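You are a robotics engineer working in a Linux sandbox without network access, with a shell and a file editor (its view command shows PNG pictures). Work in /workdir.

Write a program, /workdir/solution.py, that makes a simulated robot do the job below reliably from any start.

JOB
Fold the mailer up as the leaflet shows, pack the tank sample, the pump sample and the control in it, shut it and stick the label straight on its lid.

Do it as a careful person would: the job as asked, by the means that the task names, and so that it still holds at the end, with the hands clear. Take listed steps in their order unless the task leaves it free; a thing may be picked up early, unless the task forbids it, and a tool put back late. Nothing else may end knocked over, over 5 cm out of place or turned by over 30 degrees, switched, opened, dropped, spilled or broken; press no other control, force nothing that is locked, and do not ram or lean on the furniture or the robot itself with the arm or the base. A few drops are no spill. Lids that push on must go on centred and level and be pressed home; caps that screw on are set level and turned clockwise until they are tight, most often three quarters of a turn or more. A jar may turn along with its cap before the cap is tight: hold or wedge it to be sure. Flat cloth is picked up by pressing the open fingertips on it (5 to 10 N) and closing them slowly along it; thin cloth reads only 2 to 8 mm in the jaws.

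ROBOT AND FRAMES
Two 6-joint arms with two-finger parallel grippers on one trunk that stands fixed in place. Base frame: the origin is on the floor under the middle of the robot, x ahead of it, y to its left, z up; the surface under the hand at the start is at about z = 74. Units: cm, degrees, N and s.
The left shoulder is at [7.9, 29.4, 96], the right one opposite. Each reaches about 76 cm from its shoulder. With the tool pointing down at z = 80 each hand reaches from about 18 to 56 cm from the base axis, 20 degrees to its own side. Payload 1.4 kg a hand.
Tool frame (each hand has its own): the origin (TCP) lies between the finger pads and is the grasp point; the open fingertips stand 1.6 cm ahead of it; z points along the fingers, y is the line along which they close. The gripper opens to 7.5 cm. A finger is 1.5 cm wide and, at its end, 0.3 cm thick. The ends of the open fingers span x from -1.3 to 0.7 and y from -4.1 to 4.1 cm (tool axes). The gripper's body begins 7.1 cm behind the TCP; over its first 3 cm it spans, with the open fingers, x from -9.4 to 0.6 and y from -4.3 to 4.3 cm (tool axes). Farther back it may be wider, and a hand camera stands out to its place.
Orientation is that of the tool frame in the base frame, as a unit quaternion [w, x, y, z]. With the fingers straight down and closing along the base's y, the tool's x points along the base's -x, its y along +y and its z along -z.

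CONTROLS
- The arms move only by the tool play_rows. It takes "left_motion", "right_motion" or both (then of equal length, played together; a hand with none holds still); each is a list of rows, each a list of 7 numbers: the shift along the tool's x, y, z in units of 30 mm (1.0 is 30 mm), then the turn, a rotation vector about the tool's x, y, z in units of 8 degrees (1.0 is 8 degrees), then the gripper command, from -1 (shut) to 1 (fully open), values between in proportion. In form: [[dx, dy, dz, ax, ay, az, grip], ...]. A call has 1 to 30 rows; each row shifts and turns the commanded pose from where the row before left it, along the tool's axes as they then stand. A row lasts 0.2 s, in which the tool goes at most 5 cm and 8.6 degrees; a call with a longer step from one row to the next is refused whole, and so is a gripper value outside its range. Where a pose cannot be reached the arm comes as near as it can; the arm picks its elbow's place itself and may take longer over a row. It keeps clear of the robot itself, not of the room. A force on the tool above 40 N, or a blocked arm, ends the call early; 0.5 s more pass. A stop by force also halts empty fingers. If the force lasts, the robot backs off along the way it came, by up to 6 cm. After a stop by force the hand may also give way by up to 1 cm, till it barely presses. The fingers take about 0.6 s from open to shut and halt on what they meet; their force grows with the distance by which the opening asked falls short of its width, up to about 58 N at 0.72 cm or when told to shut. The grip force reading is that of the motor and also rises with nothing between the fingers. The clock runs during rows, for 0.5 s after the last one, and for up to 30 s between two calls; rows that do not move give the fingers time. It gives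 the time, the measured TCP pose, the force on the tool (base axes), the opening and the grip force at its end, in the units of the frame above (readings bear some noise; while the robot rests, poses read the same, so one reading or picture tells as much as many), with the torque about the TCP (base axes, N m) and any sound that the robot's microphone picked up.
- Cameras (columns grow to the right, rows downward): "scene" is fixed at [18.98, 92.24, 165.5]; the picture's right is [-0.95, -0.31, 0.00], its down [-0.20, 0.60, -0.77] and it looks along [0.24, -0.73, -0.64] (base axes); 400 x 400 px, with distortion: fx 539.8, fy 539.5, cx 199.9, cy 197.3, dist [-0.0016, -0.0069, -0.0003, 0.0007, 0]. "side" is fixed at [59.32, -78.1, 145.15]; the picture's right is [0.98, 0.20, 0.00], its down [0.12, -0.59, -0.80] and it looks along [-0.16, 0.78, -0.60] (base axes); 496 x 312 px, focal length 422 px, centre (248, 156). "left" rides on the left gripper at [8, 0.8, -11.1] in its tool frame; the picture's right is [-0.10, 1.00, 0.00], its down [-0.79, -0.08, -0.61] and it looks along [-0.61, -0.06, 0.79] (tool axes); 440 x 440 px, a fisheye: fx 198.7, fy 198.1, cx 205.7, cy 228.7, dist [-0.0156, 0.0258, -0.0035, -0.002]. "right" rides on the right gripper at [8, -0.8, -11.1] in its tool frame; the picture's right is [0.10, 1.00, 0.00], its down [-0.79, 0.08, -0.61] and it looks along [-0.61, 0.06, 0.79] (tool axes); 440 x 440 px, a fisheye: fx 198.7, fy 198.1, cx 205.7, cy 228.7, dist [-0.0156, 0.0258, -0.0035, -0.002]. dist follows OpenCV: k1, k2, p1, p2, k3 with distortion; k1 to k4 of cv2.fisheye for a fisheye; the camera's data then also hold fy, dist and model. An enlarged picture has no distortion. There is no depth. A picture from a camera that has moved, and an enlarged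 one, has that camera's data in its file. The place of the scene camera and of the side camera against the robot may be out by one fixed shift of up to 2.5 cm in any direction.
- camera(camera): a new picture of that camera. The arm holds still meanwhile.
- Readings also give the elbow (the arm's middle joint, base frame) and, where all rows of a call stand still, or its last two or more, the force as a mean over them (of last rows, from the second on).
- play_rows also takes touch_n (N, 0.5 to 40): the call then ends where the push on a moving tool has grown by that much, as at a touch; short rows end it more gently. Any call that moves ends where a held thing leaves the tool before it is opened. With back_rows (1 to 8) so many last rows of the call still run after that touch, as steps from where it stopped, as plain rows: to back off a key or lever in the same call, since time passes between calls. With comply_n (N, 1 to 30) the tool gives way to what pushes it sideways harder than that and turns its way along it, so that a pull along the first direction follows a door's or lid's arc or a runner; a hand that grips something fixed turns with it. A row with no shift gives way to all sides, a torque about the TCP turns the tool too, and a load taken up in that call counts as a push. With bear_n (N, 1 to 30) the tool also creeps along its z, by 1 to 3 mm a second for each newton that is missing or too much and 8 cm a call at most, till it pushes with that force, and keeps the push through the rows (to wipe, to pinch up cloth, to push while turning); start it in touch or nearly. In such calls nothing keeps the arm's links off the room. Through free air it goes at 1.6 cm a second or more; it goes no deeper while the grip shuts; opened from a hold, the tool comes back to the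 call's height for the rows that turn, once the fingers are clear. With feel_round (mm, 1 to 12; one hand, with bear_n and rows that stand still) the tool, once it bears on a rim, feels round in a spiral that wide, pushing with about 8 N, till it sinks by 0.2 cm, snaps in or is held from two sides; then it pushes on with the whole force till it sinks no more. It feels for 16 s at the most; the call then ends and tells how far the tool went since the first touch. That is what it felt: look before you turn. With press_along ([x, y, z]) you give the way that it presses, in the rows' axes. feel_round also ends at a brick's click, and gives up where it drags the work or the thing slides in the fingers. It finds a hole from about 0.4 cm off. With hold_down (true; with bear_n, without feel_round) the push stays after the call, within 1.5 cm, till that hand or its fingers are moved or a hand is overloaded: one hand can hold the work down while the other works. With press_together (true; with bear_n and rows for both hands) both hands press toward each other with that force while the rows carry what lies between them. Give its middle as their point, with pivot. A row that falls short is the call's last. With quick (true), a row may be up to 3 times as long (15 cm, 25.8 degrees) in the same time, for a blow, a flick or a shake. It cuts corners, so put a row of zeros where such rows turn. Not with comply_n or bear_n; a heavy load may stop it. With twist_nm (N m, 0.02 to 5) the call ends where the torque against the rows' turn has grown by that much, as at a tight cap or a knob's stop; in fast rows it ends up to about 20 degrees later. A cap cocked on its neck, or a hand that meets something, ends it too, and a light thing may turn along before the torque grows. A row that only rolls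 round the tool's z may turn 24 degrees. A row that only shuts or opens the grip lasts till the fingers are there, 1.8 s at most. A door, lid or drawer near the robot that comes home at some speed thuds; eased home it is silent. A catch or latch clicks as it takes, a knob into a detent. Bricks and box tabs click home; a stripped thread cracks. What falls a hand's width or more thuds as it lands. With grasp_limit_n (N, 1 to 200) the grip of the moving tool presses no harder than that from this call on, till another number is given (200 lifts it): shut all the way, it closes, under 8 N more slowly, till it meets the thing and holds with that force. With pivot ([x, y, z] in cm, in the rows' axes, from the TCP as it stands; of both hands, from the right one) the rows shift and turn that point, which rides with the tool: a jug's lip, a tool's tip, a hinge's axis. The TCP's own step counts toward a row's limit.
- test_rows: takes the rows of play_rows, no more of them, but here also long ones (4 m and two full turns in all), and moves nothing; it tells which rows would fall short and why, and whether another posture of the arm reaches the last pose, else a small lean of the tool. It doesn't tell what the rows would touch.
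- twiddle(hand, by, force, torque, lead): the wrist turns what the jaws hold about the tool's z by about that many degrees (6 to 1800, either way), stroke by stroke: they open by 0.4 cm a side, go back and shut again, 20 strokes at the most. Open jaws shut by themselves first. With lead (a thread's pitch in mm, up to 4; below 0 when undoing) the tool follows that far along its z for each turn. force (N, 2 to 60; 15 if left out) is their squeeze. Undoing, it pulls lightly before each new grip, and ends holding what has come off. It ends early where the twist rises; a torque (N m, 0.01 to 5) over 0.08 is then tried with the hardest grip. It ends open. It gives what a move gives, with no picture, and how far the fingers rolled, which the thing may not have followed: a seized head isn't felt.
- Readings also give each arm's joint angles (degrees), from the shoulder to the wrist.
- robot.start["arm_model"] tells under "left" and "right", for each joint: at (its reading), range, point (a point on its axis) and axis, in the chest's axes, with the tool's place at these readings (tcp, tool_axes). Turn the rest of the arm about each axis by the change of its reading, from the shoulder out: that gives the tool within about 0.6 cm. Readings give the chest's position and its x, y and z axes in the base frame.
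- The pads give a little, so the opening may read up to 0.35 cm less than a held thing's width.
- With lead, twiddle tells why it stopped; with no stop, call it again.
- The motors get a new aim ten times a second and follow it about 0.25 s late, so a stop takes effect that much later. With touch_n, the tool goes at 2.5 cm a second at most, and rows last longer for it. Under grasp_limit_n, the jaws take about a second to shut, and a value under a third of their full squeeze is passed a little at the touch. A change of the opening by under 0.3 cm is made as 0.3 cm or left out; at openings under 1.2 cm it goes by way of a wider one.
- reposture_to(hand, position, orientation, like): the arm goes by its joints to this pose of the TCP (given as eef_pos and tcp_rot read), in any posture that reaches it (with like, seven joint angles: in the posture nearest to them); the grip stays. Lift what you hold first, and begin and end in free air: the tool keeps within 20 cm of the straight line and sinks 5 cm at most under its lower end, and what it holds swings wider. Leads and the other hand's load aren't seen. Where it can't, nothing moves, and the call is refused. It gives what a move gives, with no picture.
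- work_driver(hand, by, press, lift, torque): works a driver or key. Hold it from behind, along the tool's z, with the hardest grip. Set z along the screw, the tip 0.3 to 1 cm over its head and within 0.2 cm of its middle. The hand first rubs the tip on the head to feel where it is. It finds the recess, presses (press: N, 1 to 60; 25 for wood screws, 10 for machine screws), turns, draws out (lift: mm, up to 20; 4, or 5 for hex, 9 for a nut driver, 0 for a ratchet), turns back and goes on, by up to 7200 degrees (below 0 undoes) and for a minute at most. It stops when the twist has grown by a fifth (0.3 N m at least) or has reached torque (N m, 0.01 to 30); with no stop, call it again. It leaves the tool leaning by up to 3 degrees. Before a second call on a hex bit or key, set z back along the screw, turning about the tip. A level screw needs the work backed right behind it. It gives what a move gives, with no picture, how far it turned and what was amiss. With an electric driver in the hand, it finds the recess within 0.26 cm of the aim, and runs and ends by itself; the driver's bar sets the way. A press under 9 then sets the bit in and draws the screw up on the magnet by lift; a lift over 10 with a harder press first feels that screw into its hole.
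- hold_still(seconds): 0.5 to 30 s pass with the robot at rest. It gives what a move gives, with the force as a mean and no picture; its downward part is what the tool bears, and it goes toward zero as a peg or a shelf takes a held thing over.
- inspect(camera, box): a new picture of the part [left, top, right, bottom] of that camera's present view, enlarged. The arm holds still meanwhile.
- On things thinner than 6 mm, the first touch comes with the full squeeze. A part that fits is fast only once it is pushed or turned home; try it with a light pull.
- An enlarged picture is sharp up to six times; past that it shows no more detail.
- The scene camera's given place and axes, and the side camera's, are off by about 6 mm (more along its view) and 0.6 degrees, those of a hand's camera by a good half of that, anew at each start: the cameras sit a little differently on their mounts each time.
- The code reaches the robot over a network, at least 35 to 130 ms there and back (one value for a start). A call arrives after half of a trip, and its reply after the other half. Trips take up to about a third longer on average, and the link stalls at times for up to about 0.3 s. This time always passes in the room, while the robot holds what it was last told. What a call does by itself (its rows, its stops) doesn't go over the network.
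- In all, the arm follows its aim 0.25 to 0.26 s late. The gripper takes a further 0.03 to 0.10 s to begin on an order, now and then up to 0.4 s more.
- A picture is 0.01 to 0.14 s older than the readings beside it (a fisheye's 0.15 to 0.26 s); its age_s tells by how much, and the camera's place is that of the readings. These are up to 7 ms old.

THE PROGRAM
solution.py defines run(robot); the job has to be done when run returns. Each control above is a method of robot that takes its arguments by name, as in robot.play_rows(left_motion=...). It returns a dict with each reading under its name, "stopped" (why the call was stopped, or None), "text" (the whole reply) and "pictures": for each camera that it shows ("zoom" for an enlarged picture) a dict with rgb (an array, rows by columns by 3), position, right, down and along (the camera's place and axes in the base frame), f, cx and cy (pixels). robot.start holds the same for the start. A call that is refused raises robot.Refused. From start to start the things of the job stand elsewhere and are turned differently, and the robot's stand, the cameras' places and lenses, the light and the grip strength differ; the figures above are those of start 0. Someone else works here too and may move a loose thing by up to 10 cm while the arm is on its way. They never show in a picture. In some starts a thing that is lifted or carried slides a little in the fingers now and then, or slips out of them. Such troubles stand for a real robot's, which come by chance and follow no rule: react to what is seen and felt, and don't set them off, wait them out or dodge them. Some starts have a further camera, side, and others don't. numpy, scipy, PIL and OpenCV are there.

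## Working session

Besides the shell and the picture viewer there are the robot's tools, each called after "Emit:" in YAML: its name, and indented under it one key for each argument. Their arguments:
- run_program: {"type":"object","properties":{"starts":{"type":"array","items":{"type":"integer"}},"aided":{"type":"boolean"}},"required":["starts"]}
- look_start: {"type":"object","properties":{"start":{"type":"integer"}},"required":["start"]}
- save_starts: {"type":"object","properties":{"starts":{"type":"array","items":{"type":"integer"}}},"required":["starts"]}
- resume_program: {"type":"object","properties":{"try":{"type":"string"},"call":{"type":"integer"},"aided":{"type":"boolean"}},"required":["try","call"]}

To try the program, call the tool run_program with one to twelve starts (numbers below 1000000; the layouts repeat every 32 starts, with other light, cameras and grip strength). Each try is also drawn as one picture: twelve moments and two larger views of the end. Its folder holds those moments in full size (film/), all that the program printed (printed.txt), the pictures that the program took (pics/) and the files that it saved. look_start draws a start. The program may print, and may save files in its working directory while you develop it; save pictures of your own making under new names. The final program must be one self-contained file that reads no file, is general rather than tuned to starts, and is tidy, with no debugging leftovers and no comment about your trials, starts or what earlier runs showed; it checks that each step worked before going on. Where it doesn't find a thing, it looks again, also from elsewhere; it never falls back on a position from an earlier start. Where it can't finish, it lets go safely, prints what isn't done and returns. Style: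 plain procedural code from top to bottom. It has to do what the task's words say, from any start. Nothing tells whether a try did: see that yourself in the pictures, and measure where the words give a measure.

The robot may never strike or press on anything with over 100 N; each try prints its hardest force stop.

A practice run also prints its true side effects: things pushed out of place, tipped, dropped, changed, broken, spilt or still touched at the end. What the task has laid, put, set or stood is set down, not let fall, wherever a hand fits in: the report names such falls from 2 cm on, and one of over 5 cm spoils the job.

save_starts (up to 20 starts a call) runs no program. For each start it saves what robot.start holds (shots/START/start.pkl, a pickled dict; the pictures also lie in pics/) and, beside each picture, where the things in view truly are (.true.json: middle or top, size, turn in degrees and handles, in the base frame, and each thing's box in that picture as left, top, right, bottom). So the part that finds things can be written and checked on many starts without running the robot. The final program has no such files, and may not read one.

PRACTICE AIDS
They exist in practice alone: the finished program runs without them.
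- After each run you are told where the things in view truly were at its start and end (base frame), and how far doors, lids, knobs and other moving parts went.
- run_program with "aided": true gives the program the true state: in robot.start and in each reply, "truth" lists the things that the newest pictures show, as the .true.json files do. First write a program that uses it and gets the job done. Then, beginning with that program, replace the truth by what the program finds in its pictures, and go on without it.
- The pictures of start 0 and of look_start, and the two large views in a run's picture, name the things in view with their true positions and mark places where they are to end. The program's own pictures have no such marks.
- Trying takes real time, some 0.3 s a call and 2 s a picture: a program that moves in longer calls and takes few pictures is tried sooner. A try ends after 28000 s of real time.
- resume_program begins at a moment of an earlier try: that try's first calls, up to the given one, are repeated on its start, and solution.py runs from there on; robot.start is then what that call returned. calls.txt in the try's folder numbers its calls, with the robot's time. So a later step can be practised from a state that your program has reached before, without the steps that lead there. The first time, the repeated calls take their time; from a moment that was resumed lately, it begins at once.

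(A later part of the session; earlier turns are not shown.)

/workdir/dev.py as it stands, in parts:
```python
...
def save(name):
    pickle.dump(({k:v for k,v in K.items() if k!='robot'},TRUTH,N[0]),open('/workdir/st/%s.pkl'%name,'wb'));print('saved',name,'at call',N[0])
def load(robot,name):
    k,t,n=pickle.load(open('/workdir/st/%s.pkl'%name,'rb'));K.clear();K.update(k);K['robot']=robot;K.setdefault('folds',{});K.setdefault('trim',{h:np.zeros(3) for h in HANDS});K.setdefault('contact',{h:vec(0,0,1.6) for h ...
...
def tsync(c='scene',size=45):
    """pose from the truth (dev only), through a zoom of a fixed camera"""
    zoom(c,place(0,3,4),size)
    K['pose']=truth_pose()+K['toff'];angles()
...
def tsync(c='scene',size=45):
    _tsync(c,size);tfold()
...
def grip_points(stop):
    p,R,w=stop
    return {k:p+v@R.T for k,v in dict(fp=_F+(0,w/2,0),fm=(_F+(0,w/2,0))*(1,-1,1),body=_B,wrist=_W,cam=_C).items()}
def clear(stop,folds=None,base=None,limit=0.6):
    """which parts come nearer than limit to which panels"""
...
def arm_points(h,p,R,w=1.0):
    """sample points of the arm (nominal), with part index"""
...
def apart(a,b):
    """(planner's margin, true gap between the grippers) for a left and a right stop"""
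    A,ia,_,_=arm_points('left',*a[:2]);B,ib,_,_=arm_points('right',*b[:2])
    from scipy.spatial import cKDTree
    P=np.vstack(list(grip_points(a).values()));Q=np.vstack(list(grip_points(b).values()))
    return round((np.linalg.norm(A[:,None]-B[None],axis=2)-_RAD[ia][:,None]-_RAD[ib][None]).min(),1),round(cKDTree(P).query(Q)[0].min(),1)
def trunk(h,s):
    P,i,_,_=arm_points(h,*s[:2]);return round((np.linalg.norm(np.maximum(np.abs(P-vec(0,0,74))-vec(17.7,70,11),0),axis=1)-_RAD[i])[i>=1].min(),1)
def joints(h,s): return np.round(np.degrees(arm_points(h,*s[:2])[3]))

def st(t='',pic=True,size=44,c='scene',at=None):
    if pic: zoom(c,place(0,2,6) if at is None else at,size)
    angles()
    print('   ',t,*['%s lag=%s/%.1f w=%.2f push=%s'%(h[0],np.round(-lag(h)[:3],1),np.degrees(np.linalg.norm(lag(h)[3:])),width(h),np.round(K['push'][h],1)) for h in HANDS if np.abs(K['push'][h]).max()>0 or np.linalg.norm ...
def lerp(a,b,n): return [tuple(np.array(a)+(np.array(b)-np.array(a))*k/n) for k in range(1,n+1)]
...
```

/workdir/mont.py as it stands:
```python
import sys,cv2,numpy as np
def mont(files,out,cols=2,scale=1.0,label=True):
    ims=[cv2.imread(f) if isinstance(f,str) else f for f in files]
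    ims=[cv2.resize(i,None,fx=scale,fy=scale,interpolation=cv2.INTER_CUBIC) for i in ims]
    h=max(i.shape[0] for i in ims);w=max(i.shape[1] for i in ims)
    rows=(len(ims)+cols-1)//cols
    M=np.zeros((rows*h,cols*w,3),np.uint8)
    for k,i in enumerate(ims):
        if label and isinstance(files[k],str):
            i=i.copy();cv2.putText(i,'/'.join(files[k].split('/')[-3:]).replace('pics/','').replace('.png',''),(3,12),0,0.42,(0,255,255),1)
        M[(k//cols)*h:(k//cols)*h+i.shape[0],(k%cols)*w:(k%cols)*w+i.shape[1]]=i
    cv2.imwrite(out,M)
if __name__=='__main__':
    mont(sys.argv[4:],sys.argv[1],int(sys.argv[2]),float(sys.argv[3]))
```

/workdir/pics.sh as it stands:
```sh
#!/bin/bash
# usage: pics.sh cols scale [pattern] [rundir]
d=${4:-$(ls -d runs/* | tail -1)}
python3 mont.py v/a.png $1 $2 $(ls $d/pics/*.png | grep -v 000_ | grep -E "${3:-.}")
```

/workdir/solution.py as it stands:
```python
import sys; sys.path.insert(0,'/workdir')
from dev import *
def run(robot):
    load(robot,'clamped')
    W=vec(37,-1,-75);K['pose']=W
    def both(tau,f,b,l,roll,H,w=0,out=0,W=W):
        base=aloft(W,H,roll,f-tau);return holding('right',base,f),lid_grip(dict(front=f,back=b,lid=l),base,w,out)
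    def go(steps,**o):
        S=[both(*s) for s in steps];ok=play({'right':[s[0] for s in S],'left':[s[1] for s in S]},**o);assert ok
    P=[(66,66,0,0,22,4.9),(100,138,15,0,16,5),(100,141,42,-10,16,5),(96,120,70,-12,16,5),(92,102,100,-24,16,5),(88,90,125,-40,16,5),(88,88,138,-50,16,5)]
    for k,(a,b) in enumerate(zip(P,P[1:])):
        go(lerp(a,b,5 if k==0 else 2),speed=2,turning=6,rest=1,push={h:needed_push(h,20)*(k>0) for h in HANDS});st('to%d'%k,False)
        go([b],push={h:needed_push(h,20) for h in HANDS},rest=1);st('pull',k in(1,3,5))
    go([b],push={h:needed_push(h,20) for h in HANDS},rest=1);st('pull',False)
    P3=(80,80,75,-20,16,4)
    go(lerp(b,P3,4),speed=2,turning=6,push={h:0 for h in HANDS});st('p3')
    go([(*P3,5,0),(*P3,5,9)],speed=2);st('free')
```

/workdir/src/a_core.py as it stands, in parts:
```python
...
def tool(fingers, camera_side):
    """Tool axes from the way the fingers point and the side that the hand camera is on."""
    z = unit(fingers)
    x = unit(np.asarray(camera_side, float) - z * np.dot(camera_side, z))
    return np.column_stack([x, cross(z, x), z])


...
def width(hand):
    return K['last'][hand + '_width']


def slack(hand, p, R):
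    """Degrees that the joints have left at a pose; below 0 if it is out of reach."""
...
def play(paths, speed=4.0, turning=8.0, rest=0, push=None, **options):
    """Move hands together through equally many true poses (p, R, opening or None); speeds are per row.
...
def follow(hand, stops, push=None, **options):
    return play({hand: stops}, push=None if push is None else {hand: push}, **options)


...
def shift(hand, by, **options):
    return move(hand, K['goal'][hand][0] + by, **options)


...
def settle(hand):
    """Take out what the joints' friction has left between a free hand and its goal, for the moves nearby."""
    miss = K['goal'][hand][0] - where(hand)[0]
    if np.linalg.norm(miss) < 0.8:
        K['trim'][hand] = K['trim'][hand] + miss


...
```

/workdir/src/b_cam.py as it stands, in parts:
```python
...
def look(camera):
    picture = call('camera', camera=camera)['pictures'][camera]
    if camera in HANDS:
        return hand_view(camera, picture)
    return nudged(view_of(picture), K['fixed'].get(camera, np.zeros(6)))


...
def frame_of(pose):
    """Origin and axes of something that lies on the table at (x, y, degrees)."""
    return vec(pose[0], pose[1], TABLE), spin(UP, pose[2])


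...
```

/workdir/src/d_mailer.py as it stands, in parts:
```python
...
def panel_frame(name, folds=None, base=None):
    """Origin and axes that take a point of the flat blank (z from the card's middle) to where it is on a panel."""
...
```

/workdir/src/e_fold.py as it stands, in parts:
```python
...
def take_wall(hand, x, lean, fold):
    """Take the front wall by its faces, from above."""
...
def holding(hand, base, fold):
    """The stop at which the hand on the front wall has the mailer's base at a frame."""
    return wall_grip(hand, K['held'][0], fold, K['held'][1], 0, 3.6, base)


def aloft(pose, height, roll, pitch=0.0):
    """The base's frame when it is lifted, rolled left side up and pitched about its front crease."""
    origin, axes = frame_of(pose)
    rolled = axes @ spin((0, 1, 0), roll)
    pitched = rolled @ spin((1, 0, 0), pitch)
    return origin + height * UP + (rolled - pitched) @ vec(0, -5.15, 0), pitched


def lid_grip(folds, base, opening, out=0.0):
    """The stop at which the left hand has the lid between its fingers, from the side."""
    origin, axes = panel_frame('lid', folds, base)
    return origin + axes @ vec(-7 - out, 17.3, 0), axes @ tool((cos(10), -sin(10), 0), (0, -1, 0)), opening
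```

```bash
cd /workdir; cat $(ls -d runs/* | tail -1)/printed.txt | sed 's/R[a-z]*=-\?[0-9] //g'; ./pics.sh 5 0.62
```

```text
   T#73 [37.6, -2.3, 82.3] -75.0 42 ~front=138 back=9 lid=3 Llidwing=1
    to0 l lag=[0.1 0.5 -0.8]/1.3 w=0.23 push=[0 0 0 0 0 0] r lag=[0.3 -0.1 0.2]/1.0 w=0.20 push=[0 0 0 0 0 0]
   T#74 [37.6, -2.4, 82.3] -76.0 43 ~front=139 back=9 lid=3 Llidwing=1
    pull l lag=[0 0.3 -0.4]/0.8 w=0.23 push=[-1.3 -2 2 0.5 -0.1 0.3] r lag=[0.3 -0.1 0.2]/0.7 w=0.23 push=[-0.7 1.9 -0.9 -0.4 -0.1 0.1]
   ! 75 the right forearm leant on something, up to 7 N
   T#75 [37.1, -2.0, 82.5] -72.0 47 Rfrontear=-10 ~front=141 back=16 lid=12 Llidwing=2
    to1 l lag=[1.4 1.4 -0.8]/4.6 w=0.23 push=[-0.9 -3.1 2.7 0.4 -0.1 0.4] r lag=[0.3 0.3 0.1]/3.0 w=0.23 push=[-1.6 3.3 -1.9 -0.6 -0.2 0.1]
   ! 76 left hand out of reach, approached as far as the arm can: row 1 (row 1: the arm would meet the other arm; short by 1.5 cm and 3.0 degrees) | the right forearm leant on something, up to 9 N
Traceback (most recent call last):
  File "solution.py", line 13, in run
    go([b],push={h:needed_push(h,20) for h in HANDS},rest=1);st('pull',k in(1,3,5))
    ~~^^^^^^^^^^^^^^^^^^^^^^^^^^^^^^^^^^^^^^^^^^^^^^^^^^^^^^
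  File "solution.py", line 9, in go
    S=[both(*s) for s in steps];ok=play({'right':[s[0] for s in S],'left':[s[1] for s in S]},**o);assert ok
                                                                                                         ^^
AssertionError
```

```bash
cd /workdir; cat >> dev.py <<'E'
def armclear(h,s,folds=None,base=None):
    """least distance from the forearm's and wrist's axes to the panels"""
    P,i,_,_=arm_points(h,*s[:2]);P=P[i<=2];best=(99,'')
    for n in PANELS:
        o,M=panel_frame(n,folds,base);Q=(P-o)@M;poly=np.array(PANELS[n][3],float)
        d=np.hypot(np.linalg.norm(np.maximum(np.maximum(poly.min(0)-Q[:,:2],Q[:,:2]-poly.max(0)),0),axis=1),Q[:,2]).min()
        best=min(best,(round(float(d),1),n))
    return best
E
cat > planB.py <<'E'
from dev import *
load(None,'cal396')
for held,W in [((4.5,10),(37,-1,-75)),((5,30),(37,-1,-75)),((5,30),(37,3,-80)),((5,30),(39,3,-75)),((5.5,22),(37,1,-80))]:
    print(held,W);K['held']=held
    for tau,f,b,l,roll,H,w,out in[(70,70,0,0,22,4.9,6,0),(95,138,10,0,12,4,.3,0),(92,141,42,-12,12,4,.3,0),(88,120,70,-20,12,4,.3,0),(84,90,110,-32,12,4,.3,0),(82,82,138,-50,12,4.5,.3,0),(80,80,75,-20,12,3,5,9)]:
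        folds=dict(front=f,back=b,lid=l);base=aloft(vec(*W),H,roll,f-tau)
        r=holding('right',base,f);a=lid_grip(folds,base,w,out)
        print('  ',(tau,f,b,l),'slack %.0f %.0f'%(slack('left',*a[:2]),slack('right',*r[:2])),apart(a,r),trunk('right',r),armclear('right',r,folds,base),armclear('left',a,folds,base),
          [c for c in clear(a,folds,base,1.0) if not(c[0]=='f' and('lid' in c or 'wing' in c or 'tuck' in c))],[c for c in clear(r,folds,base,1.0) if not(c[0]=='f' and 'front' in c)],joints('right',r) if b==0 else '')
E
python3 planB.py | sed 's/np.float64//g'
```

```text
(4.5, 10) (37, -1, -75)
   (70, 70, 0, 0) slack 13 19 ((24.8), (23.8)) 8.6 (12.0, 'front') (7.8, 'left wing') [] [] [38 10 144 -12 70 -58]
   (95, 138, 10, 0) slack 20 51 ((8.6), (8.8)) 13.6 (10.3, 'lid') (7.7, 'left wing') [] ['fm-base 1.0'] 
   (92, 141, 42, -12) slack 32 50 ((3.6), (5.4)) 12.9 (4.0, 'lid') (7.4, 'left wing') [] ['fm-base 0.9'] 
   (88, 120, 70, -20) slack 32 45 ((5.7), (5.0)) 12.2 (6.3, 'lid') (7.4, 'left wing') [] [] 
   (84, 90, 110, -32) slack 31 40 ((7.9), (5.3)) 11.4 (8.2, 'tuck') (7.3, 'left wing') [] [] 
   (82, 82, 138, -50) slack 27 38 ((7.2), (4.3)) 11.2 (7.0, 'tuck') (7.2, 'left wing') [] [] 
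   (80, 80, 75, -20) slack 12 34 ((19.7), (15.3)) 10.0 (12.1, 'front') (15.8, 'left wing') [] [] 
(5, 30) (37, -1, -75)
   (70, 70, 0, 0) slack 13 12 ((25.3), (24.1)) 8.7 (11.9, 'front') (7.8, 'left wing') [] [] [25 15 151 -28 45 -65]
   (95, 138, 10, 0) slack 20 37 ((13.2), (10.5)) 14.4 (10.0, 'lid') (7.7, 'left wing') [] ['fm-base 1.0'] 
   (92, 141, 42, -12) slack 32 38 ((9.9), (7.9)) 13.7 (3.7, 'lid') (7.4, 'left wing') [] ['fm-base 0.9'] 
   (88, 120, 70, -20) slack 32 37 ((10.1), (7.5)) 12.9 (6.1, 'lid') (7.4, 'left wing') [] [] 
   (84, 90, 110, -32) slack 31 32 ((10.9), (8.0)) 12.1 (8.0, 'tuck') (7.3, 'left wing') [] [] 
   (82, 82, 138, -50) slack 27 30 ((10.4), (8.1)) 11.8 (6.7, 'tuck') (7.2, 'left wing') [] [] 
   (80, 80, 75, -20) slack 12 27 ((23.1), (18.8)) 10.7 (11.9, 'front') (15.8, 'left wing') [] [] 
(5, 30) (37, 3, -80)
   (70, 70, 0, 0) slack 11 12 ((25.4), (24.1)) 7.7 (12.1, 'front') (7.9, 'left wing') [] [] [37 18 151 -40 56 -49]
   (95, 138, 10, 0) slack 14 40 ((13.0), (10.5)) 13.6 (10.8, 'lid') (7.8, 'left wing') [] ['fm-base 1.0'] 
   (92, 141, 42, -12) slack 22 41 ((9.5), (7.9)) 12.9 (4.4, 'lid') (7.5, 'left wing') [] ['fm-base 0.9'] 
   (88, 120, 70, -20) slack 22 37 ((10.1), (7.5)) 12.1 (6.8, 'lid') (7.5, 'left wing') [] [] 
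   (84, 90, 110, -32) slack 22 32 ((10.9), (8.0)) 11.2 (8.7, 'tuck') (7.4, 'left wing') [] [] 
   (82, 82, 138, -50) slack 23 31 ((10.5), (8.1)) 11.0 (7.5, 'tuck') (7.3, 'left wing') [] [] 
   (80, 80, 75, -20) slack 10 27 ((23.1), (18.8)) 9.8 (12.1, 'front') (15.9, 'left wing') [] [] 
(5, 30) (39, 3, -75)
   (70, 70, 0, 0) slack 12 20 ((25.2), (24.1)) 10.6 (12.0, 'front') (7.8, 'left wing') [] [] [31 21 143 -30 49 -59]
   (95, 138, 10, 0) slack 16 38 ((13.0), (10.5)) 16.3 (10.2, 'lid') (7.7, 'left wing') [] ['fm-base 1.0'] 
   (92, 141, 42, -12) slack 26 39 ((9.7), (7.9)) 15.6 (3.9, 'lid') (7.4, 'left wing') [] ['fm-base 0.9'] 
   (88, 120, 70, -20) slack 26 40 ((10.0), (7.5)) 14.7 (6.3, 'lid') (7.4, 'left wing') [] [] 
   (84, 90, 110, -32) slack 25 41 ((10.8), (8.0)) 13.9 (8.2, 'tuck') (7.3, 'left wing') [] [] 
   (82, 82, 138, -50) slack 27 39 ((10.3), (8.1)) 13.6 (7.0, 'tuck') (7.2, 'left wing') [] [] 
   (80, 80, 75, -20) slack 10 35 ((23.0), (18.8)) 12.6 (12.0, 'front') (15.8, 'left wing') [] [] 
(5.5, 22) (37, 1, -80)
   (70, 70, 0, 0) slack 12 13 ((25.4), (24.3)) 7.8 (12.3, 'front') (7.9, 'left wing') [] [] [36 13 150 -29 62 -53]
   (95, 138, 10, 0) slack 15 47 ((11.7), (10.1)) 13.6 (10.7, 'lid') (7.8, 'left wing') [] ['fm-base 1.0'] 
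   (92, 141, 42, -12) slack 25 43 ((7.8), (7.1)) 12.9 (4.2, 'lid') (7.5, 'left wing') [] ['fm-base 0.9'] 
   (88, 120, 70, -20) slack 24 38 ((9.3), (6.9)) 12.1 (6.6, 'tuck') (7.5, 'left wing') [] [] 
   (84, 90, 110, -32) slack 24 34 ((10.2), (7.1)) 11.2 (8.6, 'tuck') (7.4, 'left wing') [] [] 
   (82, 82, 138, -50) slack 26 32 ((9.7), (6.9)) 11.0 (7.5, 'tuck') (7.3, 'left wing') [] [] 
   (80, 80, 75, -20) slack 10 28 ((22.3), (17.8)) 9.8 (12.3, 'front') (15.9, 'left wing') [] [] 
```

```bash
cd /workdir; cat > planB.py <<'E'
from dev import *
load(None,'cal396')
for held,W in [((4.5,10),(37,-1,-75)),((5,20),(38,1,-77))]:
    print(held,W);K['held']=held
    for tau,f,b,l,roll,H,w,out in[(68,68,0,0,22,4.9,6,0),(95,138,10,-5,12,4,.3,0),(92,135,40,-28,12,4,.3,0),(88,115,70,-35,12,4,.3,0),(84,90,110,-45,12,4,.3,0),(82,82,138,-60,12,4.5,.3,0),(80,80,75,-25,14,3.3,5,0),(80,80,75,-25,14,3.3,5,9)]:
        folds=dict(front=f,back=b,lid=l);base=aloft(vec(*W),H,roll,f-tau)
        r=holding('right',base,f);a=lid_grip(folds,base,w,out)
        print('  ',(tau,f,b,l),'slack %.0f %.0f'%(slack('left',*a[:2]),slack('right',*r[:2])),apart(a,r),trunk('right',r),armclear('right',r,folds,base),armclear('left',a,folds,base),
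          [c for c in clear(a,folds,base,1.0) if not(c[0]=='f' and('lid' in c or 'wing' in c or 'tuck' in c))],[c for c in clear(r,folds,base,1.0) if not(c[0]=='f' and 'front' in c)],joints('left',a))
E
python3 planB.py | sed 's/np.float64//g'
python3 - <<'E'
s=open('/workdir/solution.py').read()
import re
s=re.sub(r"    P=\[.*\n","    P=[(66,66,0,0,22,4.9),(95,138,10,-5,14,4),(92,135,40,-28,14,4),(88,115,70,-35,14,4),(84,90,110,-45,14,4),(82,82,138,-60,14,4.5)]\n",s)
s=s.replace("P3=(80,80,75,-20,16,4)","P3=(80,80,75,-25,16,3.7)").replace("k in(1,3,5)","k in(1,4)")
open('/workdir/solution.py','w').write(s)
E
```

```text
(4.5, 10) (37, -1, -75)
   (68, 68, 0, 0) slack 13 17 ((24.9), (24.0)) 8.1 (12.0, 'front') (7.8, 'left wing') [] [] [5 66 68 24 23 26]
   (95, 138, 10, -5) slack 18 51 ((9.1), (9.1)) 13.6 (10.7, 'lid') (7.7, 'left wing') [] ['fm-base 1.0'] [14 29 98 7 28 3]
   (92, 135, 40, -28) slack 22 50 ((6.8), (7.1)) 13.0 (8.4, 'lid') (7.7, 'left wing') [] [] [17 21 106 4 32 0]
   (88, 115, 70, -35) slack 24 45 ((8.4), (7.3)) 12.2 (10.5, 'lid') (7.6, 'left wing') [] [] [18 20 111 -1 34 -6]
   (84, 90, 110, -45) slack 26 40 ((9.1), (6.5)) 11.4 (11.4, 'tuck') (7.5, 'left wing') [] [] [19 18 122 -12 36 -13]
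   (82, 82, 138, -60) slack 30 38 ((8.1), (5.3)) 11.2 (9.5, 'tuck') (7.4, 'left wing') [] [] [22 15 131 -20 40 -17]
   (80, 80, 75, -25) slack 19 33 ((15.8), (11.3)) 10.2 (12.0, 'front') (7.7, 'left wing') [] [] [13 36 100 2 29 -3]
   (80, 80, 75, -25) slack 13 33 ((20.2), (15.6)) 10.2 (12.0, 'front') (15.8, 'left wing') [] [] [2 29 102 26 23 -24]
(5, 20) (38, 1, -77)
   (68, 68, 0, 0) slack 12 16 ((25.2), (24.2)) 8.7 (12.2, 'front') (7.9, 'left wing') [] [] [3 73 53 41 22 18]
   (95, 138, 10, -5) slack 15 48 ((11.3), (10.0)) 14.8 (10.9, 'lid') (7.8, 'left wing') [] ['fm-base 1.0'] [11 33 91 17 25 -5]
   (92, 135, 40, -28) slack 18 49 ((9.3), (8.1)) 14.1 (8.6, 'lid') (7.7, 'left wing') [] [] [14 23 101 12 28 -7]
   (88, 115, 70, -35) slack 20 44 ((10.7), (8.1)) 13.3 (10.7, 'lid') (7.6, 'left wing') [] [] [14 22 106 7 30 -13]
   (84, 90, 110, -45) slack 22 39 ((10.6), (7.7)) 12.4 (11.6, 'tuck') (7.5, 'left wing') [] [] [15 20 117 -4 32 -20]
   (82, 82, 138, -60) slack 25 37 ((9.7), (7.0)) 12.2 (9.7, 'tuck') (7.4, 'left wing') [] [] [17 17 128 -13 35 -24]
   (80, 80, 75, -25) slack 17 32 ((16.9), (12.2)) 11.2 (12.2, 'front') (7.7, 'left wing') [] [] [10 39 94 12 27 -11]
   (80, 80, 75, -25) slack 12 32 ((22.0), (17.5)) 11.2 (12.2, 'front') (15.9, 'left wing') [] [] [-1 35 91 41 22 -35]
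```

Emit:
resume_program:
  try: "036_start29"
  call: 72
  aided: true

```text
start 29: the program crashed; ended at 118 s after 10 calls; force stops 0; side effects: lab box front is still touched; lab box lid is still touched; lab box left dust is still touched; picture: runs/038_start29/film.png
truly, at the start (base frame, cm): mailer middle [39.6, -6.9, 74.1], turned -90.0 degrees; tank sample middle [58.1, 24.5, 75.7], turned -67.0 degrees; mailer inside top [40.0, -6.9, 74.3], turned -90.0 degrees; pump sample middle [47.1, 17.0, 75.7], turned -46.0 degrees; control middle [58.3, 9.7, 75.7], turned 124.0 degrees; label middle [48.1, -35.8, 81.5], turned -74.0 degrees; mailer right outer wall middle [39.6, -18.6, 74.1], turned to -0.0 degrees (shut 90.0, open 0.0); mailer right front ear middle [31.7, -17.6, 74.1], turned to -0.0 degrees (shut 90.0, open 0.0); mailer right wall top middle [39.6, -21.9, 74.1], turned to -0.0 degrees (shut 90.0, open 0.0); red lead middle [38.4, 56.0, 74.2]; mailer right inner wall middle [39.6, -25.0, 74.1], turned to -0.0 degrees (shut 90.0, open 0.0); white lead middle [38.4, 44.0, 74.2]; mailer front wall middle [31.6, -6.9, 74.1], turned to 0.0 degrees (shut 90.0, open 0.0); mailer right back ear middle [47.5, -17.6, 74.1], turned to 0.0 degrees (shut 90.0, open 0.0); mailer back wall middle [47.7, -6.9, 74.1], turned to -0.0 degrees (shut 90.0, open 0.0); red plug middle [50.4, 53.8, 74.6], turned -90.0 degrees
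truly, at the end (base frame, cm): mailer middle [35.8, -2.7, 77.5], turned -75.0 degrees; tank sample middle [58.1, 24.5, 75.7], turned -67.0 degrees; mailer inside top [36.2, -2.7, 77.7], turned -75.0 degrees; pump sample middle [47.1, 17.0, 75.7], turned -46.0 degrees; control middle [58.3, 9.7, 75.7], turned 124.0 degrees; label middle [48.1, -35.8, 81.5], turned -74.0 degrees; mailer left lid wing middle [40.3, 5.9, 90.6], turned to 4.3 degrees (shut 90.0, open 0.0); mailer front wall middle [30.9, -4.5, 79.7], turned to 95.0 degrees (shut 90.0, open 0.0); mailer right front ear middle [33.5, -14.7, 77.4], turned to -4.3 degrees (shut 90.0, open 0.0); mailer lid middle [42.9, -3.3, 88.5], turned to 6.6 degrees (shut 90.0, open 0.0); mailer left back ear middle [38.7, 8.2, 83.0], turned to 0.2 degrees (shut 90.0, open 0.0); mailer right outer wall middle [38.8, -13.9, 75.2], turned to 3.2 degrees (shut 90.0, open 0.0); mailer tuck flap middle [43.9, -4.6, 95.8], turned to -0.0 degrees (shut 90.0, open 0.0); mailer back wall middle [41.5, -1.9, 80.9], turned to 71.9 degrees (shut 90.0, open 0.0); mailer right wall top middle [39.6, -17.0, 74.7], turned to 5.8 degrees (shut 90.0, open 0.0); mailer right back ear middle [44.3, -12.0, 78.4], turned to -2.9 degrees (shut 90.0, open 0.0)
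truly, parts that move: mailer right outer wall turns from 90 (shut) to 0 (open) degrees: -0 at the start, -0 to 7.7 on the way, 3.2 at the end; mailer right front ear turns from 90 (shut) to 0 (open) degrees: -0 at the start, -12.6 to 0.2 on the way, -4.3 at the end; mailer right wall top turns from 90 (shut) to 0 (open) degrees: -0 at the start, -0 to 10.3 on the way, 5.8 at the end; mailer right inner wall turns from 90 (shut) to 0 (open) degrees: -0 at the start, -0 to -0 on the way, -0 at the end; mailer front wall turns from 90 (shut) to 0 (open) degrees: 0 at the start, 0 to 142.7 on the way, 95 at the end; mailer right back ear turns from 90 (shut) to 0 (open) degrees: 0 at the start, -2.9 to 1.4 on the way, -2.9 at the end; mailer back wall turns from 90 (shut) to 0 (open) degrees: -0 at the start, -0 to 71.9 on the way, 71.9 at the end; mailer left lid wing turns from 90 (shut) to 0 (open) degrees: 1.2 at the start, 1.2 to 4.3 on the way, 4.3 at the end
5 [36.6, -2.6, 81.8] -74.0 52 Router=6 Rfrontear=-9 Rwalltop=4 ~Rinner=7 front=141 Rbackear=1 back=10 lid=-4 Llidwing=2
    to1 l lag=[0.5 0.5 -0.5]/2.0 w=0.23 push=[-0.5 -4 3.1 0.4 0 0.4] r lag=[0.1 -0.1 0]/0.7 w=0.23 push=[-0.6 3.3 -2.3 -0.7 0 0.2]
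   T#77 [36.5, -2.8, 81.8] -75.0 53 Router=6 Rfrontear=-13 Rwalltop=4 ~Rinner=7 front=143 Rbackear=1 back=9 lid=-5 Llidwing=2
    pull l lag=[0.2 0.2 -0.3]/1.4 w=0.23 push=[-0.8 -5.3 3.6 0.2 0.1 0.4] r lag=[0 -0.3 -0.1]/0.7 w=0.23 push=[-1.2 4.6 -2.3 -0.9 -0.1 -0.1]
   T#78 [35.9, -3.3, 81.1] -76.0 54 Router=8 Rfrontear=-13 Rwalltop=3 ~Rinner=7 front=142 Rbackear=1 back=8 Llidwing=2
    to2 l lag=[-0.2 -0.5 1]/1.4 w=0.23 push=[-0.4 -5.6 3.8 -0.1 0.2 0.3] r lag=[-0.4 -0.6 -0.6]/2.9 w=0.23 push=[-1.3 5.9 -2.7 -1 -0.1 -0.3]
   T#79 [35.9, -3.2, 81.1] -76.0 53 Router=8 Rfrontear=-10 Rwalltop=3 ~Rinner=7 front=141 Rbackear=1 back=8 lid=3 Llidwing=1
    pull l lag=[-0.1 -0.4 0.8]/1.6 w=0.23 push=[-0.4 -3.5 1.2 -0.3 -0.1 0.1] r lag=[-0.5 -0.6 -0.6]/2.7 w=0.20 push=[-1.2 4.5 -1.2 -0.4 -0.1 -0.2]
   T#80 [35.5, -3.4, 79.8] -75.0 41 Router=7 Rfrontear=-9 Rwalltop=1 ~Rinner=7 front=128 Rbackear=1 back=14 lid=20 Llidwing=1
    to3 l lag=[1.2 -0.2 2.2]/4.1 w=0.23 push=[0.3 -2.9 -0.7 -0.4 -0.1 0.1] r lag=[-1.3 -1.2 -1]/4.6 w=0.20 push=[-0.7 3.6 -0.3 0.2 -0.1 -0.1]
   T#81 [35.7, -3.4, 79.6] -75.0 38 Router=7 Rfrontear=-9 Rwalltop=1 ~Rinner=7 front=125 Rbackear=1 back=16 lid=22 Llidwing=2
    pull l lag=[1.4 -0.2 1.8]/5.3 w=0.23 push=[-1.1 -4.4 -5.5 -0.3 -0.2 0.1] r lag=[-1.1 -1.3 -1]/4.4 w=0.23 push=[1.3 4.8 -0.7 0.7 -0.1 -0.4]
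   ! 82 stops so far: 1 | stopped in row 3 (right hand): the arm was blocked; the commanded pose is now the measured one
Traceback (most recent call last):
  File "solution.py", line 12, in run
    go(lerp(a,b,5 if k==0 else 2),speed=2,turning=6,rest=1,push={h:needed_push(h,20)*(k>0) for h in HANDS});st('to%d'%k,False)
    ~~^^^^^^^^^^^^^^^^^^^^^^^^^^^^^^^^^^^^^^^^^^^^^^^^^^^^^^^^^^^^^^^^^^^^^^^^^^^^^^^^^^^^^^^^^^^^^^^^^^^^^
  File "solution.py", line 9, in go
    S=[both(*s) for s in steps];ok=play({'right':[s[0] for s in S],'left':[s[1] for s in S]},**o);assert ok
                                                                                                         ^^
AssertionError
```

```bash
cd /workdir; cat $(ls -d runs/* | tail -1)/printed.txt | head -12; ./pics.sh 4 0.8
```

```text
   T#73 [37.3, -2.4, 81.6] -76.0 45 Router=2 Rfrontear=-3 Rwalltop=2 ~Rinner=7 front=137 Rbackear=1 back=4 Llidwing=1
    to0 l lag=[0.2 0.5 -0.8]/0.9 w=0.23 push=[0 0 0 0 0 0] r lag=[0.3 -0.1 0.3]/1.2 w=0.20 push=[0 0 0 0 0 0]
   T#74 [37.3, -2.4, 81.7] -76.0 46 Router=3 Rfrontear=-5 Rwalltop=3 ~Rinner=7 front=138 Rbackear=1 back=4 lid=-2 Llidwing=2
    pull l lag=[0 0.4 -0.5]/0.9 w=0.23 push=[-1.4 -2.1 2.3 0.5 -0.1 0.3] r lag=[0.3 -0.1 0.2]/0.9 w=0.23 push=[0 1.9 -1.4 -0.4 0.1 0.1]
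   T#75 [36.6, -2.6, 81.8] -74.0 52 Router=6 Rfrontear=-9 Rwalltop=4 ~Rinner=7 front=141 Rbackear=1 back=10 lid=-4 Llidwing=2
    to1 l lag=[0.5 0.5 -0.5]/2.0 w=0.23 push=[-0.5 -4 3.1 0.4 0 0.4] r lag=[0.1 -0.1 0]/0.7 w=0.23 push=[-0.6 3.3 -2.3 -0.7 0 0.2]
   T#77 [36.5, -2.8, 81.8] -75.0 53 Router=6 Rfrontear=-13 Rwalltop=4 ~Rinner=7 front=143 Rbackear=1 back=9 lid=-5 Llidwing=2
    pull l lag=[0.2 0.2 -0.3]/1.4 w=0.23 push=[-0.8 -5.3 3.6 0.2 0.1 0.4] r lag=[0 -0.3 -0.1]/0.7 w=0.23 push=[-1.2 4.6 -2.3 -0.9 -0.1 -0.1]
   T#78 [35.9, -3.3, 81.1] -76.0 54 Router=8 Rfrontear=-13 Rwalltop=3 ~Rinner=7 front=142 Rbackear=1 back=8 Llidwing=2
    to2 l lag=[-0.2 -0.5 1]/1.4 w=0.23 push=[-0.4 -5.6 3.8 -0.1 0.2 0.3] r lag=[-0.4 -0.6 -0.6]/2.9 w=0.23 push=[-1.3 5.9 -2.7 -1 -0.1 -0.3]
   T#79 [35.9, -3.2, 81.1] -76.0 53 Router=8 Rfrontear=-10 Rwalltop=3 ~Rinner=7 front=141 Rbackear=1 back=8 lid=3 Llidwing=1
    pull l lag=[-0.1 -0.4 0.8]/1.6 w=0.23 push=[-0.4 -3.5 1.2 -0.3 -0.1 0.1] r lag=[-0.5 -0.6 -0.6]/2.7 w=0.20 push=[-1.2 4.5 -1.2 -0.4 -0.1 -0.2]
```

```bash
cd /workdir; cat > planB.py <<'E'
from dev import *
load(None,'cal396')
def bg(g,folds,base,w,out=0):
    x,y,i=g;o,M=panel_frame('back',folds,base);R=M@tool((cos(i),-sin(i),0),(0,-1,0))
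    return o+M@vec(x,y,0)-out*R[:,2],R,w
K['held']=(5,20)
for g,W in [((-9,10,28),(38,0,-75)),((-9,10,28),(38,0,-62)),((-9.5,9.3,27),(38,3,-68)),((-10.3,8.8,30),(38,0,-68))]:
    print(g,W)
    for tau,f,b,roll,H,w,out in[(68,68,0,22,4.9,5,8),(68,68,0,22,4.9,5,0),(95,138,15,14,4,.3,0),(85,85,50,5,1.2,.3,0),(80,80,76,0,0,.3,0),(75,75,110,0,0,.3,0),(75,75,141,0,0,.3,0),(75,75,76,0,0,4,7)]:
        folds=dict(front=f,back=b);base=aloft(vec(*W),H,roll,f-tau)
        r=holding('right',base,f);a=bg(g,folds,base,w,out)
        print('  ',(tau,f,b),'slack %.0f %.0f'%(slack('left',*a[:2]),slack('right',*r[:2])),apart(a,r),armclear('right',r,folds,base)[0],armclear('left',a,folds,base)[0],
          [c for c in clear(a,folds,base,1.0) if not(c[0]=='f' and('lid' in c or 'wing' in c or 'back' in c))],joints('left',a),'low %.1f'%(np.vstack(list(grip_points(a).values()))[:,2].min()-TABLE))
E
python3 planB.py | sed 's/np.float64//g'
```

```text
(-9, 10, 28) (38, 0, -75)
   (68, 68, 0) slack 0 16 ((27.0), (25.7)) 12.2 13.9 [] [-3 83 25 88 25 -32] low 7.7
   (68, 68, 0) slack 3 16 ((19.6), (18.7)) 12.2 5.7 ['body-left wing 0.5'] [6 79 40 85 21 -16] low 5.0
   (95, 138, 15) slack 28 45 ((10.4), (7.5)) 9.4 5.6 ['body-left wing 0.5'] [17 31 91 42 38 -30] low 15.6
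   (85, 85, 50) slack 16 42 ((16.9), (15.2)) 12.3 5.6 ['body-left wing 0.5'] [8 52 90 32 26 -38] low 4.3
   (80, 80, 76) slack 22 38 ((15.7), (12.8)) 12.4 5.6 ['body-left wing 0.5'] [11 38 119 -8 32 -40] low 1.7
   (75, 75, 110) slack 17 32 ((12.0), (9.5)) 6.4 5.5 ['body-left wing 0.5'] [19 33 146 -53 50 -48] low 1.6
   (75, 75, 141) slack 0 32 ((11.0), (9.5)) 4.8 6.6 ['body-left front ear 0.4', 'body-left wing 0.5', 'cam-table 0.8'] [29 55 158 -88 67 -63] low 0.8
   (75, 75, 76) slack 18 32 ((20.3), (16.4)) 12.5 12.2 [] [1 32 117 15 28 -57] low 4.9
(-9, 10, 28) (38, 0, -62)
   (68, 68, 0) slack 11 25 ((26.9), (25.7)) 12.0 13.2 [] [-7 60 75 70 21 -16] low 7.7
   (68, 68, 0) slack 9 25 ((19.5), (18.7)) 12.0 5.4 ['body-left wing 0.5'] [3 55 90 32 19 13] low 5.0
   (95, 138, 15) slack 34 28 ((10.1), (7.5)) 8.8 5.3 ['body-left wing 0.5'] [17 19 110 21 44 -12] low 15.6
   (85, 85, 50) slack 20 36 ((16.7), (15.2)) 12.2 5.4 ['body-left wing 0.5'] [7 40 116 -4 30 -14] low 4.3
   (80, 80, 76) slack 26 38 ((15.5), (12.8)) 12.3 5.3 ['body-left wing 0.5'] [12 33 137 -35 41 -21] low 1.7
   (75, 75, 110) slack 8 35 ((11.8), (9.5)) 5.6 5.3 ['body-left wing 0.5'] [27 32 155 -68 67 -36] low 1.6
   (75, 75, 141) slack 0 35 ((10.9), (9.5)) 4.8 7.0 ['body-left front ear 0.4', 'body-left wing 0.5', 'cam-table 0.8'] [42 55 163 -88 91 -55] low 0.8
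   (75, 75, 76) slack 22 35 ((20.0), (16.4)) 12.3 11.9 [] [2 21 141 -18 34 -34] low 4.9
(-9.5, 9.3, 27) (38, 3, -68)
   (68, 68, 0) slack 0 23 ((26.6), (25.4)) 12.1 13.7 [] [-9 72 52 88 25 -32] low 8.0
   (68, 68, 0) slack 10 23 ((19.2), (18.5)) 12.1 6.2 [] [0 64 72 63 20 -10] low 5.3
   (95, 138, 15) slack 29 41 ((10.5), (7.9)) 9.2 6.1 [] [12 22 105 32 39 -26] low 15.1
   (85, 85, 50) slack 15 48 ((16.7), (15.5)) 12.3 6.2 [] [2 45 106 18 25 -33] low 3.6
   (80, 80, 76) slack 22 45 ((15.7), (13.0)) 12.4 6.2 ['cam-table 0.8'] [5 35 130 -20 32 -36] low 0.8
   (75, 75, 110) slack 9 38 ((12.7), (10.2)) 6.1 6.1 ['cam-table 0.8'] [15 34 154 -64 52 -46] low 0.8
   (75, 75, 141) slack -5 38 ((11.9), (10.2)) 4.8 7.5 ['body-left front ear 0.6', 'body-left inner 0.7', 'cam-table 0.2'] [26 59 168 -88 69 -62] low 0.2
   (75, 75, 76) slack 18 38 ((20.6), (17.0)) 12.5 12.6 [] [-6 27 129 6 28 -55] low 3.9
(-10.3, 8.8, 30) (38, 0, -68)
   (68, 68, 0) slack 0 20 ((27.1), (25.6)) 12.1 13.8 [] [-6 72 50 88 24 -31] low 8.0
   (68, 68, 0) slack 9 20 ((19.4), (18.7)) 12.1 6.4 [] [4 64 72 63 19 -9] low 5.4
   (95, 138, 15) slack 31 36 ((11.2), (8.6)) 9.0 6.4 [] [16 24 103 32 41 -23] low 14.9
   (85, 85, 50) slack 18 44 ((17.2), (15.9)) 12.2 6.4 [] [7 45 106 16 28 -30] low 3.7
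   (80, 80, 76) slack 27 40 ((16.4), (13.1)) 12.4 6.4 [] [10 35 130 -21 37 -33] low 1.0
   (75, 75, 110) slack 11 33 ((13.0), (10.4)) 5.9 6.3 ['cam-table 1.0'] [21 34 152 -61 59 -43] low 1.0
   (75, 75, 141) slack 0 33 ((12.3), (10.4)) 4.8 6.6 ['body-table 0.9', 'body-left front ear 0.7', 'body-left inner 0.6', 'cam-table 0.3'] [33 57 162 -88 79 -60] low 0.3
   (75, 75, 76) slack 22 33 ((21.1), (17.5)) 12.4 12.7 [] [0 26 131 1 32 -49] low 4.4
```

```bash
cd /workdir; cat > planB.py <<'E'
from dev import *
load(None,'cal396')
def bg(g,folds,base,w,out=0):
    x,y,i=g;o,M=panel_frame('back',folds,base);R=M@tool((cos(i),-sin(i),0),(0,-1,0))
    return o+M@vec(x,y,0)-out*R[:,2],R,w
g=(-9.2,10,28)
for W in [(38,0,-90),(41,0,-90),(44,0,-90),(41,-4,-90),(41,0,-100),(44,0,-80),(41,4,-90)]:
    print(W,['%d:%.0f %s'%(b,slack('left',*bg(g,dict(back=b),frame_of(W),0)[:2]),joints('left',bg(g,dict(back=b),frame_of(W),0))) for b in (76,110,141)])
for W in [(38,0,-75),(38,0,-65),(35,0,-70),(38,-4,-70),(38,4,-65),(41,0,-65)]:
  for roll in (16,22,28):
    b=aloft(vec(*W),13*sin(roll),roll);K['held']=(5,20)
    print(W,roll,['%.0f'%slack('left',*bg(g,dict(back=0),b,0,o)[:2]) for o in (0,4,8)],'%.0f'%slack('right',*holding('right',b,68)[:2]),end=' | ')
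  print()
E
python3 planB.py | sed 's/np.float64//g'
```

```text
(38, 0, -90) ['76:17 [11 50 91 32 27 -68]', '110:25 [14 35 131 -25 35 -68]', '141:5 [18 51 148 -83 43 -75]']
(41, 0, -90) ['76:17 [10 56 79 40 27 -69]', '110:24 [13 39 122 -19 34 -70]', '141:13 [16 50 142 -75 42 -76]']
(44, 0, -90) ['76:17 [10 63 65 48 27 -71]', '110:24 [12 42 114 -13 34 -71]', '141:20 [15 51 135 -68 40 -77]']
(41, -4, -90) ['76:18 [15 56 80 30 28 -59]', '110:28 [19 40 121 -25 38 -62]', '141:12 [23 51 139 -76 48 -72]']
(41, 0, -100) ['76:15 [12 72 47 73 27 -88]', '110:18 [12 44 107 6 28 -87]', '141:20 [13 49 133 -55 30 -88]']
(44, 0, -80) ['76:19 [9 51 91 17 29 -52]', '110:32 [14 39 127 -33 42 -57]', '141:7 [20 52 142 -81 54 -69]']
(41, 4, -90) ['76:17 [5 58 76 51 27 -80]', '110:21 [7 38 122 -10 31 -79]', '141:18 [9 49 144 -70 35 -82]']
(38, 0, -75) 16 ['0', '0', '4'] 17 | (38, 0, -75) 22 ['3', '-76', '0'] 15 | (38, 0, -75) 28 ['5', '0', '0'] 14 | 
(38, 0, -65) 16 ['4', '5', '1'] 23 | (38, 0, -65) 22 ['9', '10', '7'] 23 | (38, 0, -65) 28 ['14', '15', '9'] 23 | 
(35, 0, -70) 16 ['4', '7', '0'] 14 | (35, 0, -70) 22 ['9', '11', '0'] 12 | (35, 0, -70) 28 ['14', '16', '1'] 11 | 
(38, -4, -70) 16 ['4', '5', '0'] 16 | (38, -4, -70) 22 ['9', '9', '3'] 16 | (38, -4, -70) 28 ['14', '14', '4'] 16 | 
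(38, 4, -65) 16 ['5', '2', '0'] 28 | (38, 4, -65) 22 ['10', '9', '0'] 26 | (38, 4, -65) 28 ['15', '11', '0'] 25 | 
(41, 0, -65) 16 ['4', '5', '0'] 30 | (41, 0, -65) 22 ['9', '10', '0'] 30 | (41, 0, -65) 28 ['14', '15', '0'] 30 | 
```

```bash
cd /workdir; python3 - <<'E'
s=open('/workdir/src/e_fold.py').read()
i=s.index('def lid_grip')
s=s[:i]+'''def back_grip(fold, base, opening=0, out=0.0):
    """The stop at which the left hand has the back wall's corner between its fingers, from the side."""
    origin, axes = panel_frame('back', {'back': fold}, base)
    R = axes @ tool((cos(28), -sin(28), 0), (0, -1, 0))
    return origin + axes @ vec(-9.2, 10, 0) - out * R[:, 2], R, opening
'''
open('/workdir/src/e_fold.py','w').write(s)
E
cat > solution.py <<'E'
import sys; sys.path.insert(0,'/workdir')
from dev import *
def run(robot):
    load(robot,'pried');tsync()
    f0=K['folds']['front']
    take_wall('right',5,20,f0+8)
    def both(x,y,yaw,tau,f,b,roll,H,w=0,out=0):
        base=aloft(vec(x,y,yaw),H,roll,f-tau);return holding('right',base,f),back_grip(b,base,w,out)
    def go(steps,**o):
        S=[both(*s) for s in steps];ok=play({'right':[s[0] for s in S],'left':[s[1] for s in S]},**o);assert ok
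    F=(38,0,-62,68,68,0,25,5.5)
    assert follow('right',[both(*K['pose'],68,68,0,r,13*sin(r))[0] for r in (0,8,16,25)]+[both(*F)[0]],speed=2,turning=5,rest=1)
    settle('right');shift('right',0);K['pose']=vec(40,0,-80);st('rolled')
    a=both(*F,5,7)[1]
    assert follow('left',[(a[0]+10*UP,a[1],5),a]);look('left')
    go([(*F,5,0)],speed=2);st('forked');look('left')
    go([(*F,0,0)],rest=2);st('clamped');save('clamped')
    assert width('left')>0.1
    P1=(39,0,-75,95,139,12,14,4);P2=(41,0,-90,85,85,55,6,1.4);P3=(41,0,-90,80,80,76,0,0)
    go(lerp(F,P1,6),speed=2,turning=6,rest=1);st('p1')
    go(lerp(P1,P2,4),speed=2,turning=6,rest=1);st('p2',False)
    go(lerp(P2,P3,2),speed=2,turning=6,rest=1);st('p3')
    p,R,_=both(*P3)[0]
    follow('right',[(p,R,3),(p-6*R[:,2],R,3),(p-12*R[:,2]+vec(0,-10,3),R,3)]);st('free',False)
    base=lambda x:frame_of(vec(x,0,-90))
    for b,x in((100,42),(120,43),(132,44),(142,44)):
        assert follow('left',[back_grip(b,base(x))],push=-5*UP,turning=6,rest=1);st(str(b),b>130)
    assert follow('left',[back_grip(b,base(x)) for b,x in((120,43),(100,42),(77,41))],push=0,turning=6,rest=1);st('back',False)
    follow('left',[back_grip(77,base(41),4),back_grip(77,base(41),4,9)]);st('done');save('walls')
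E
```

```text
(no output)
```

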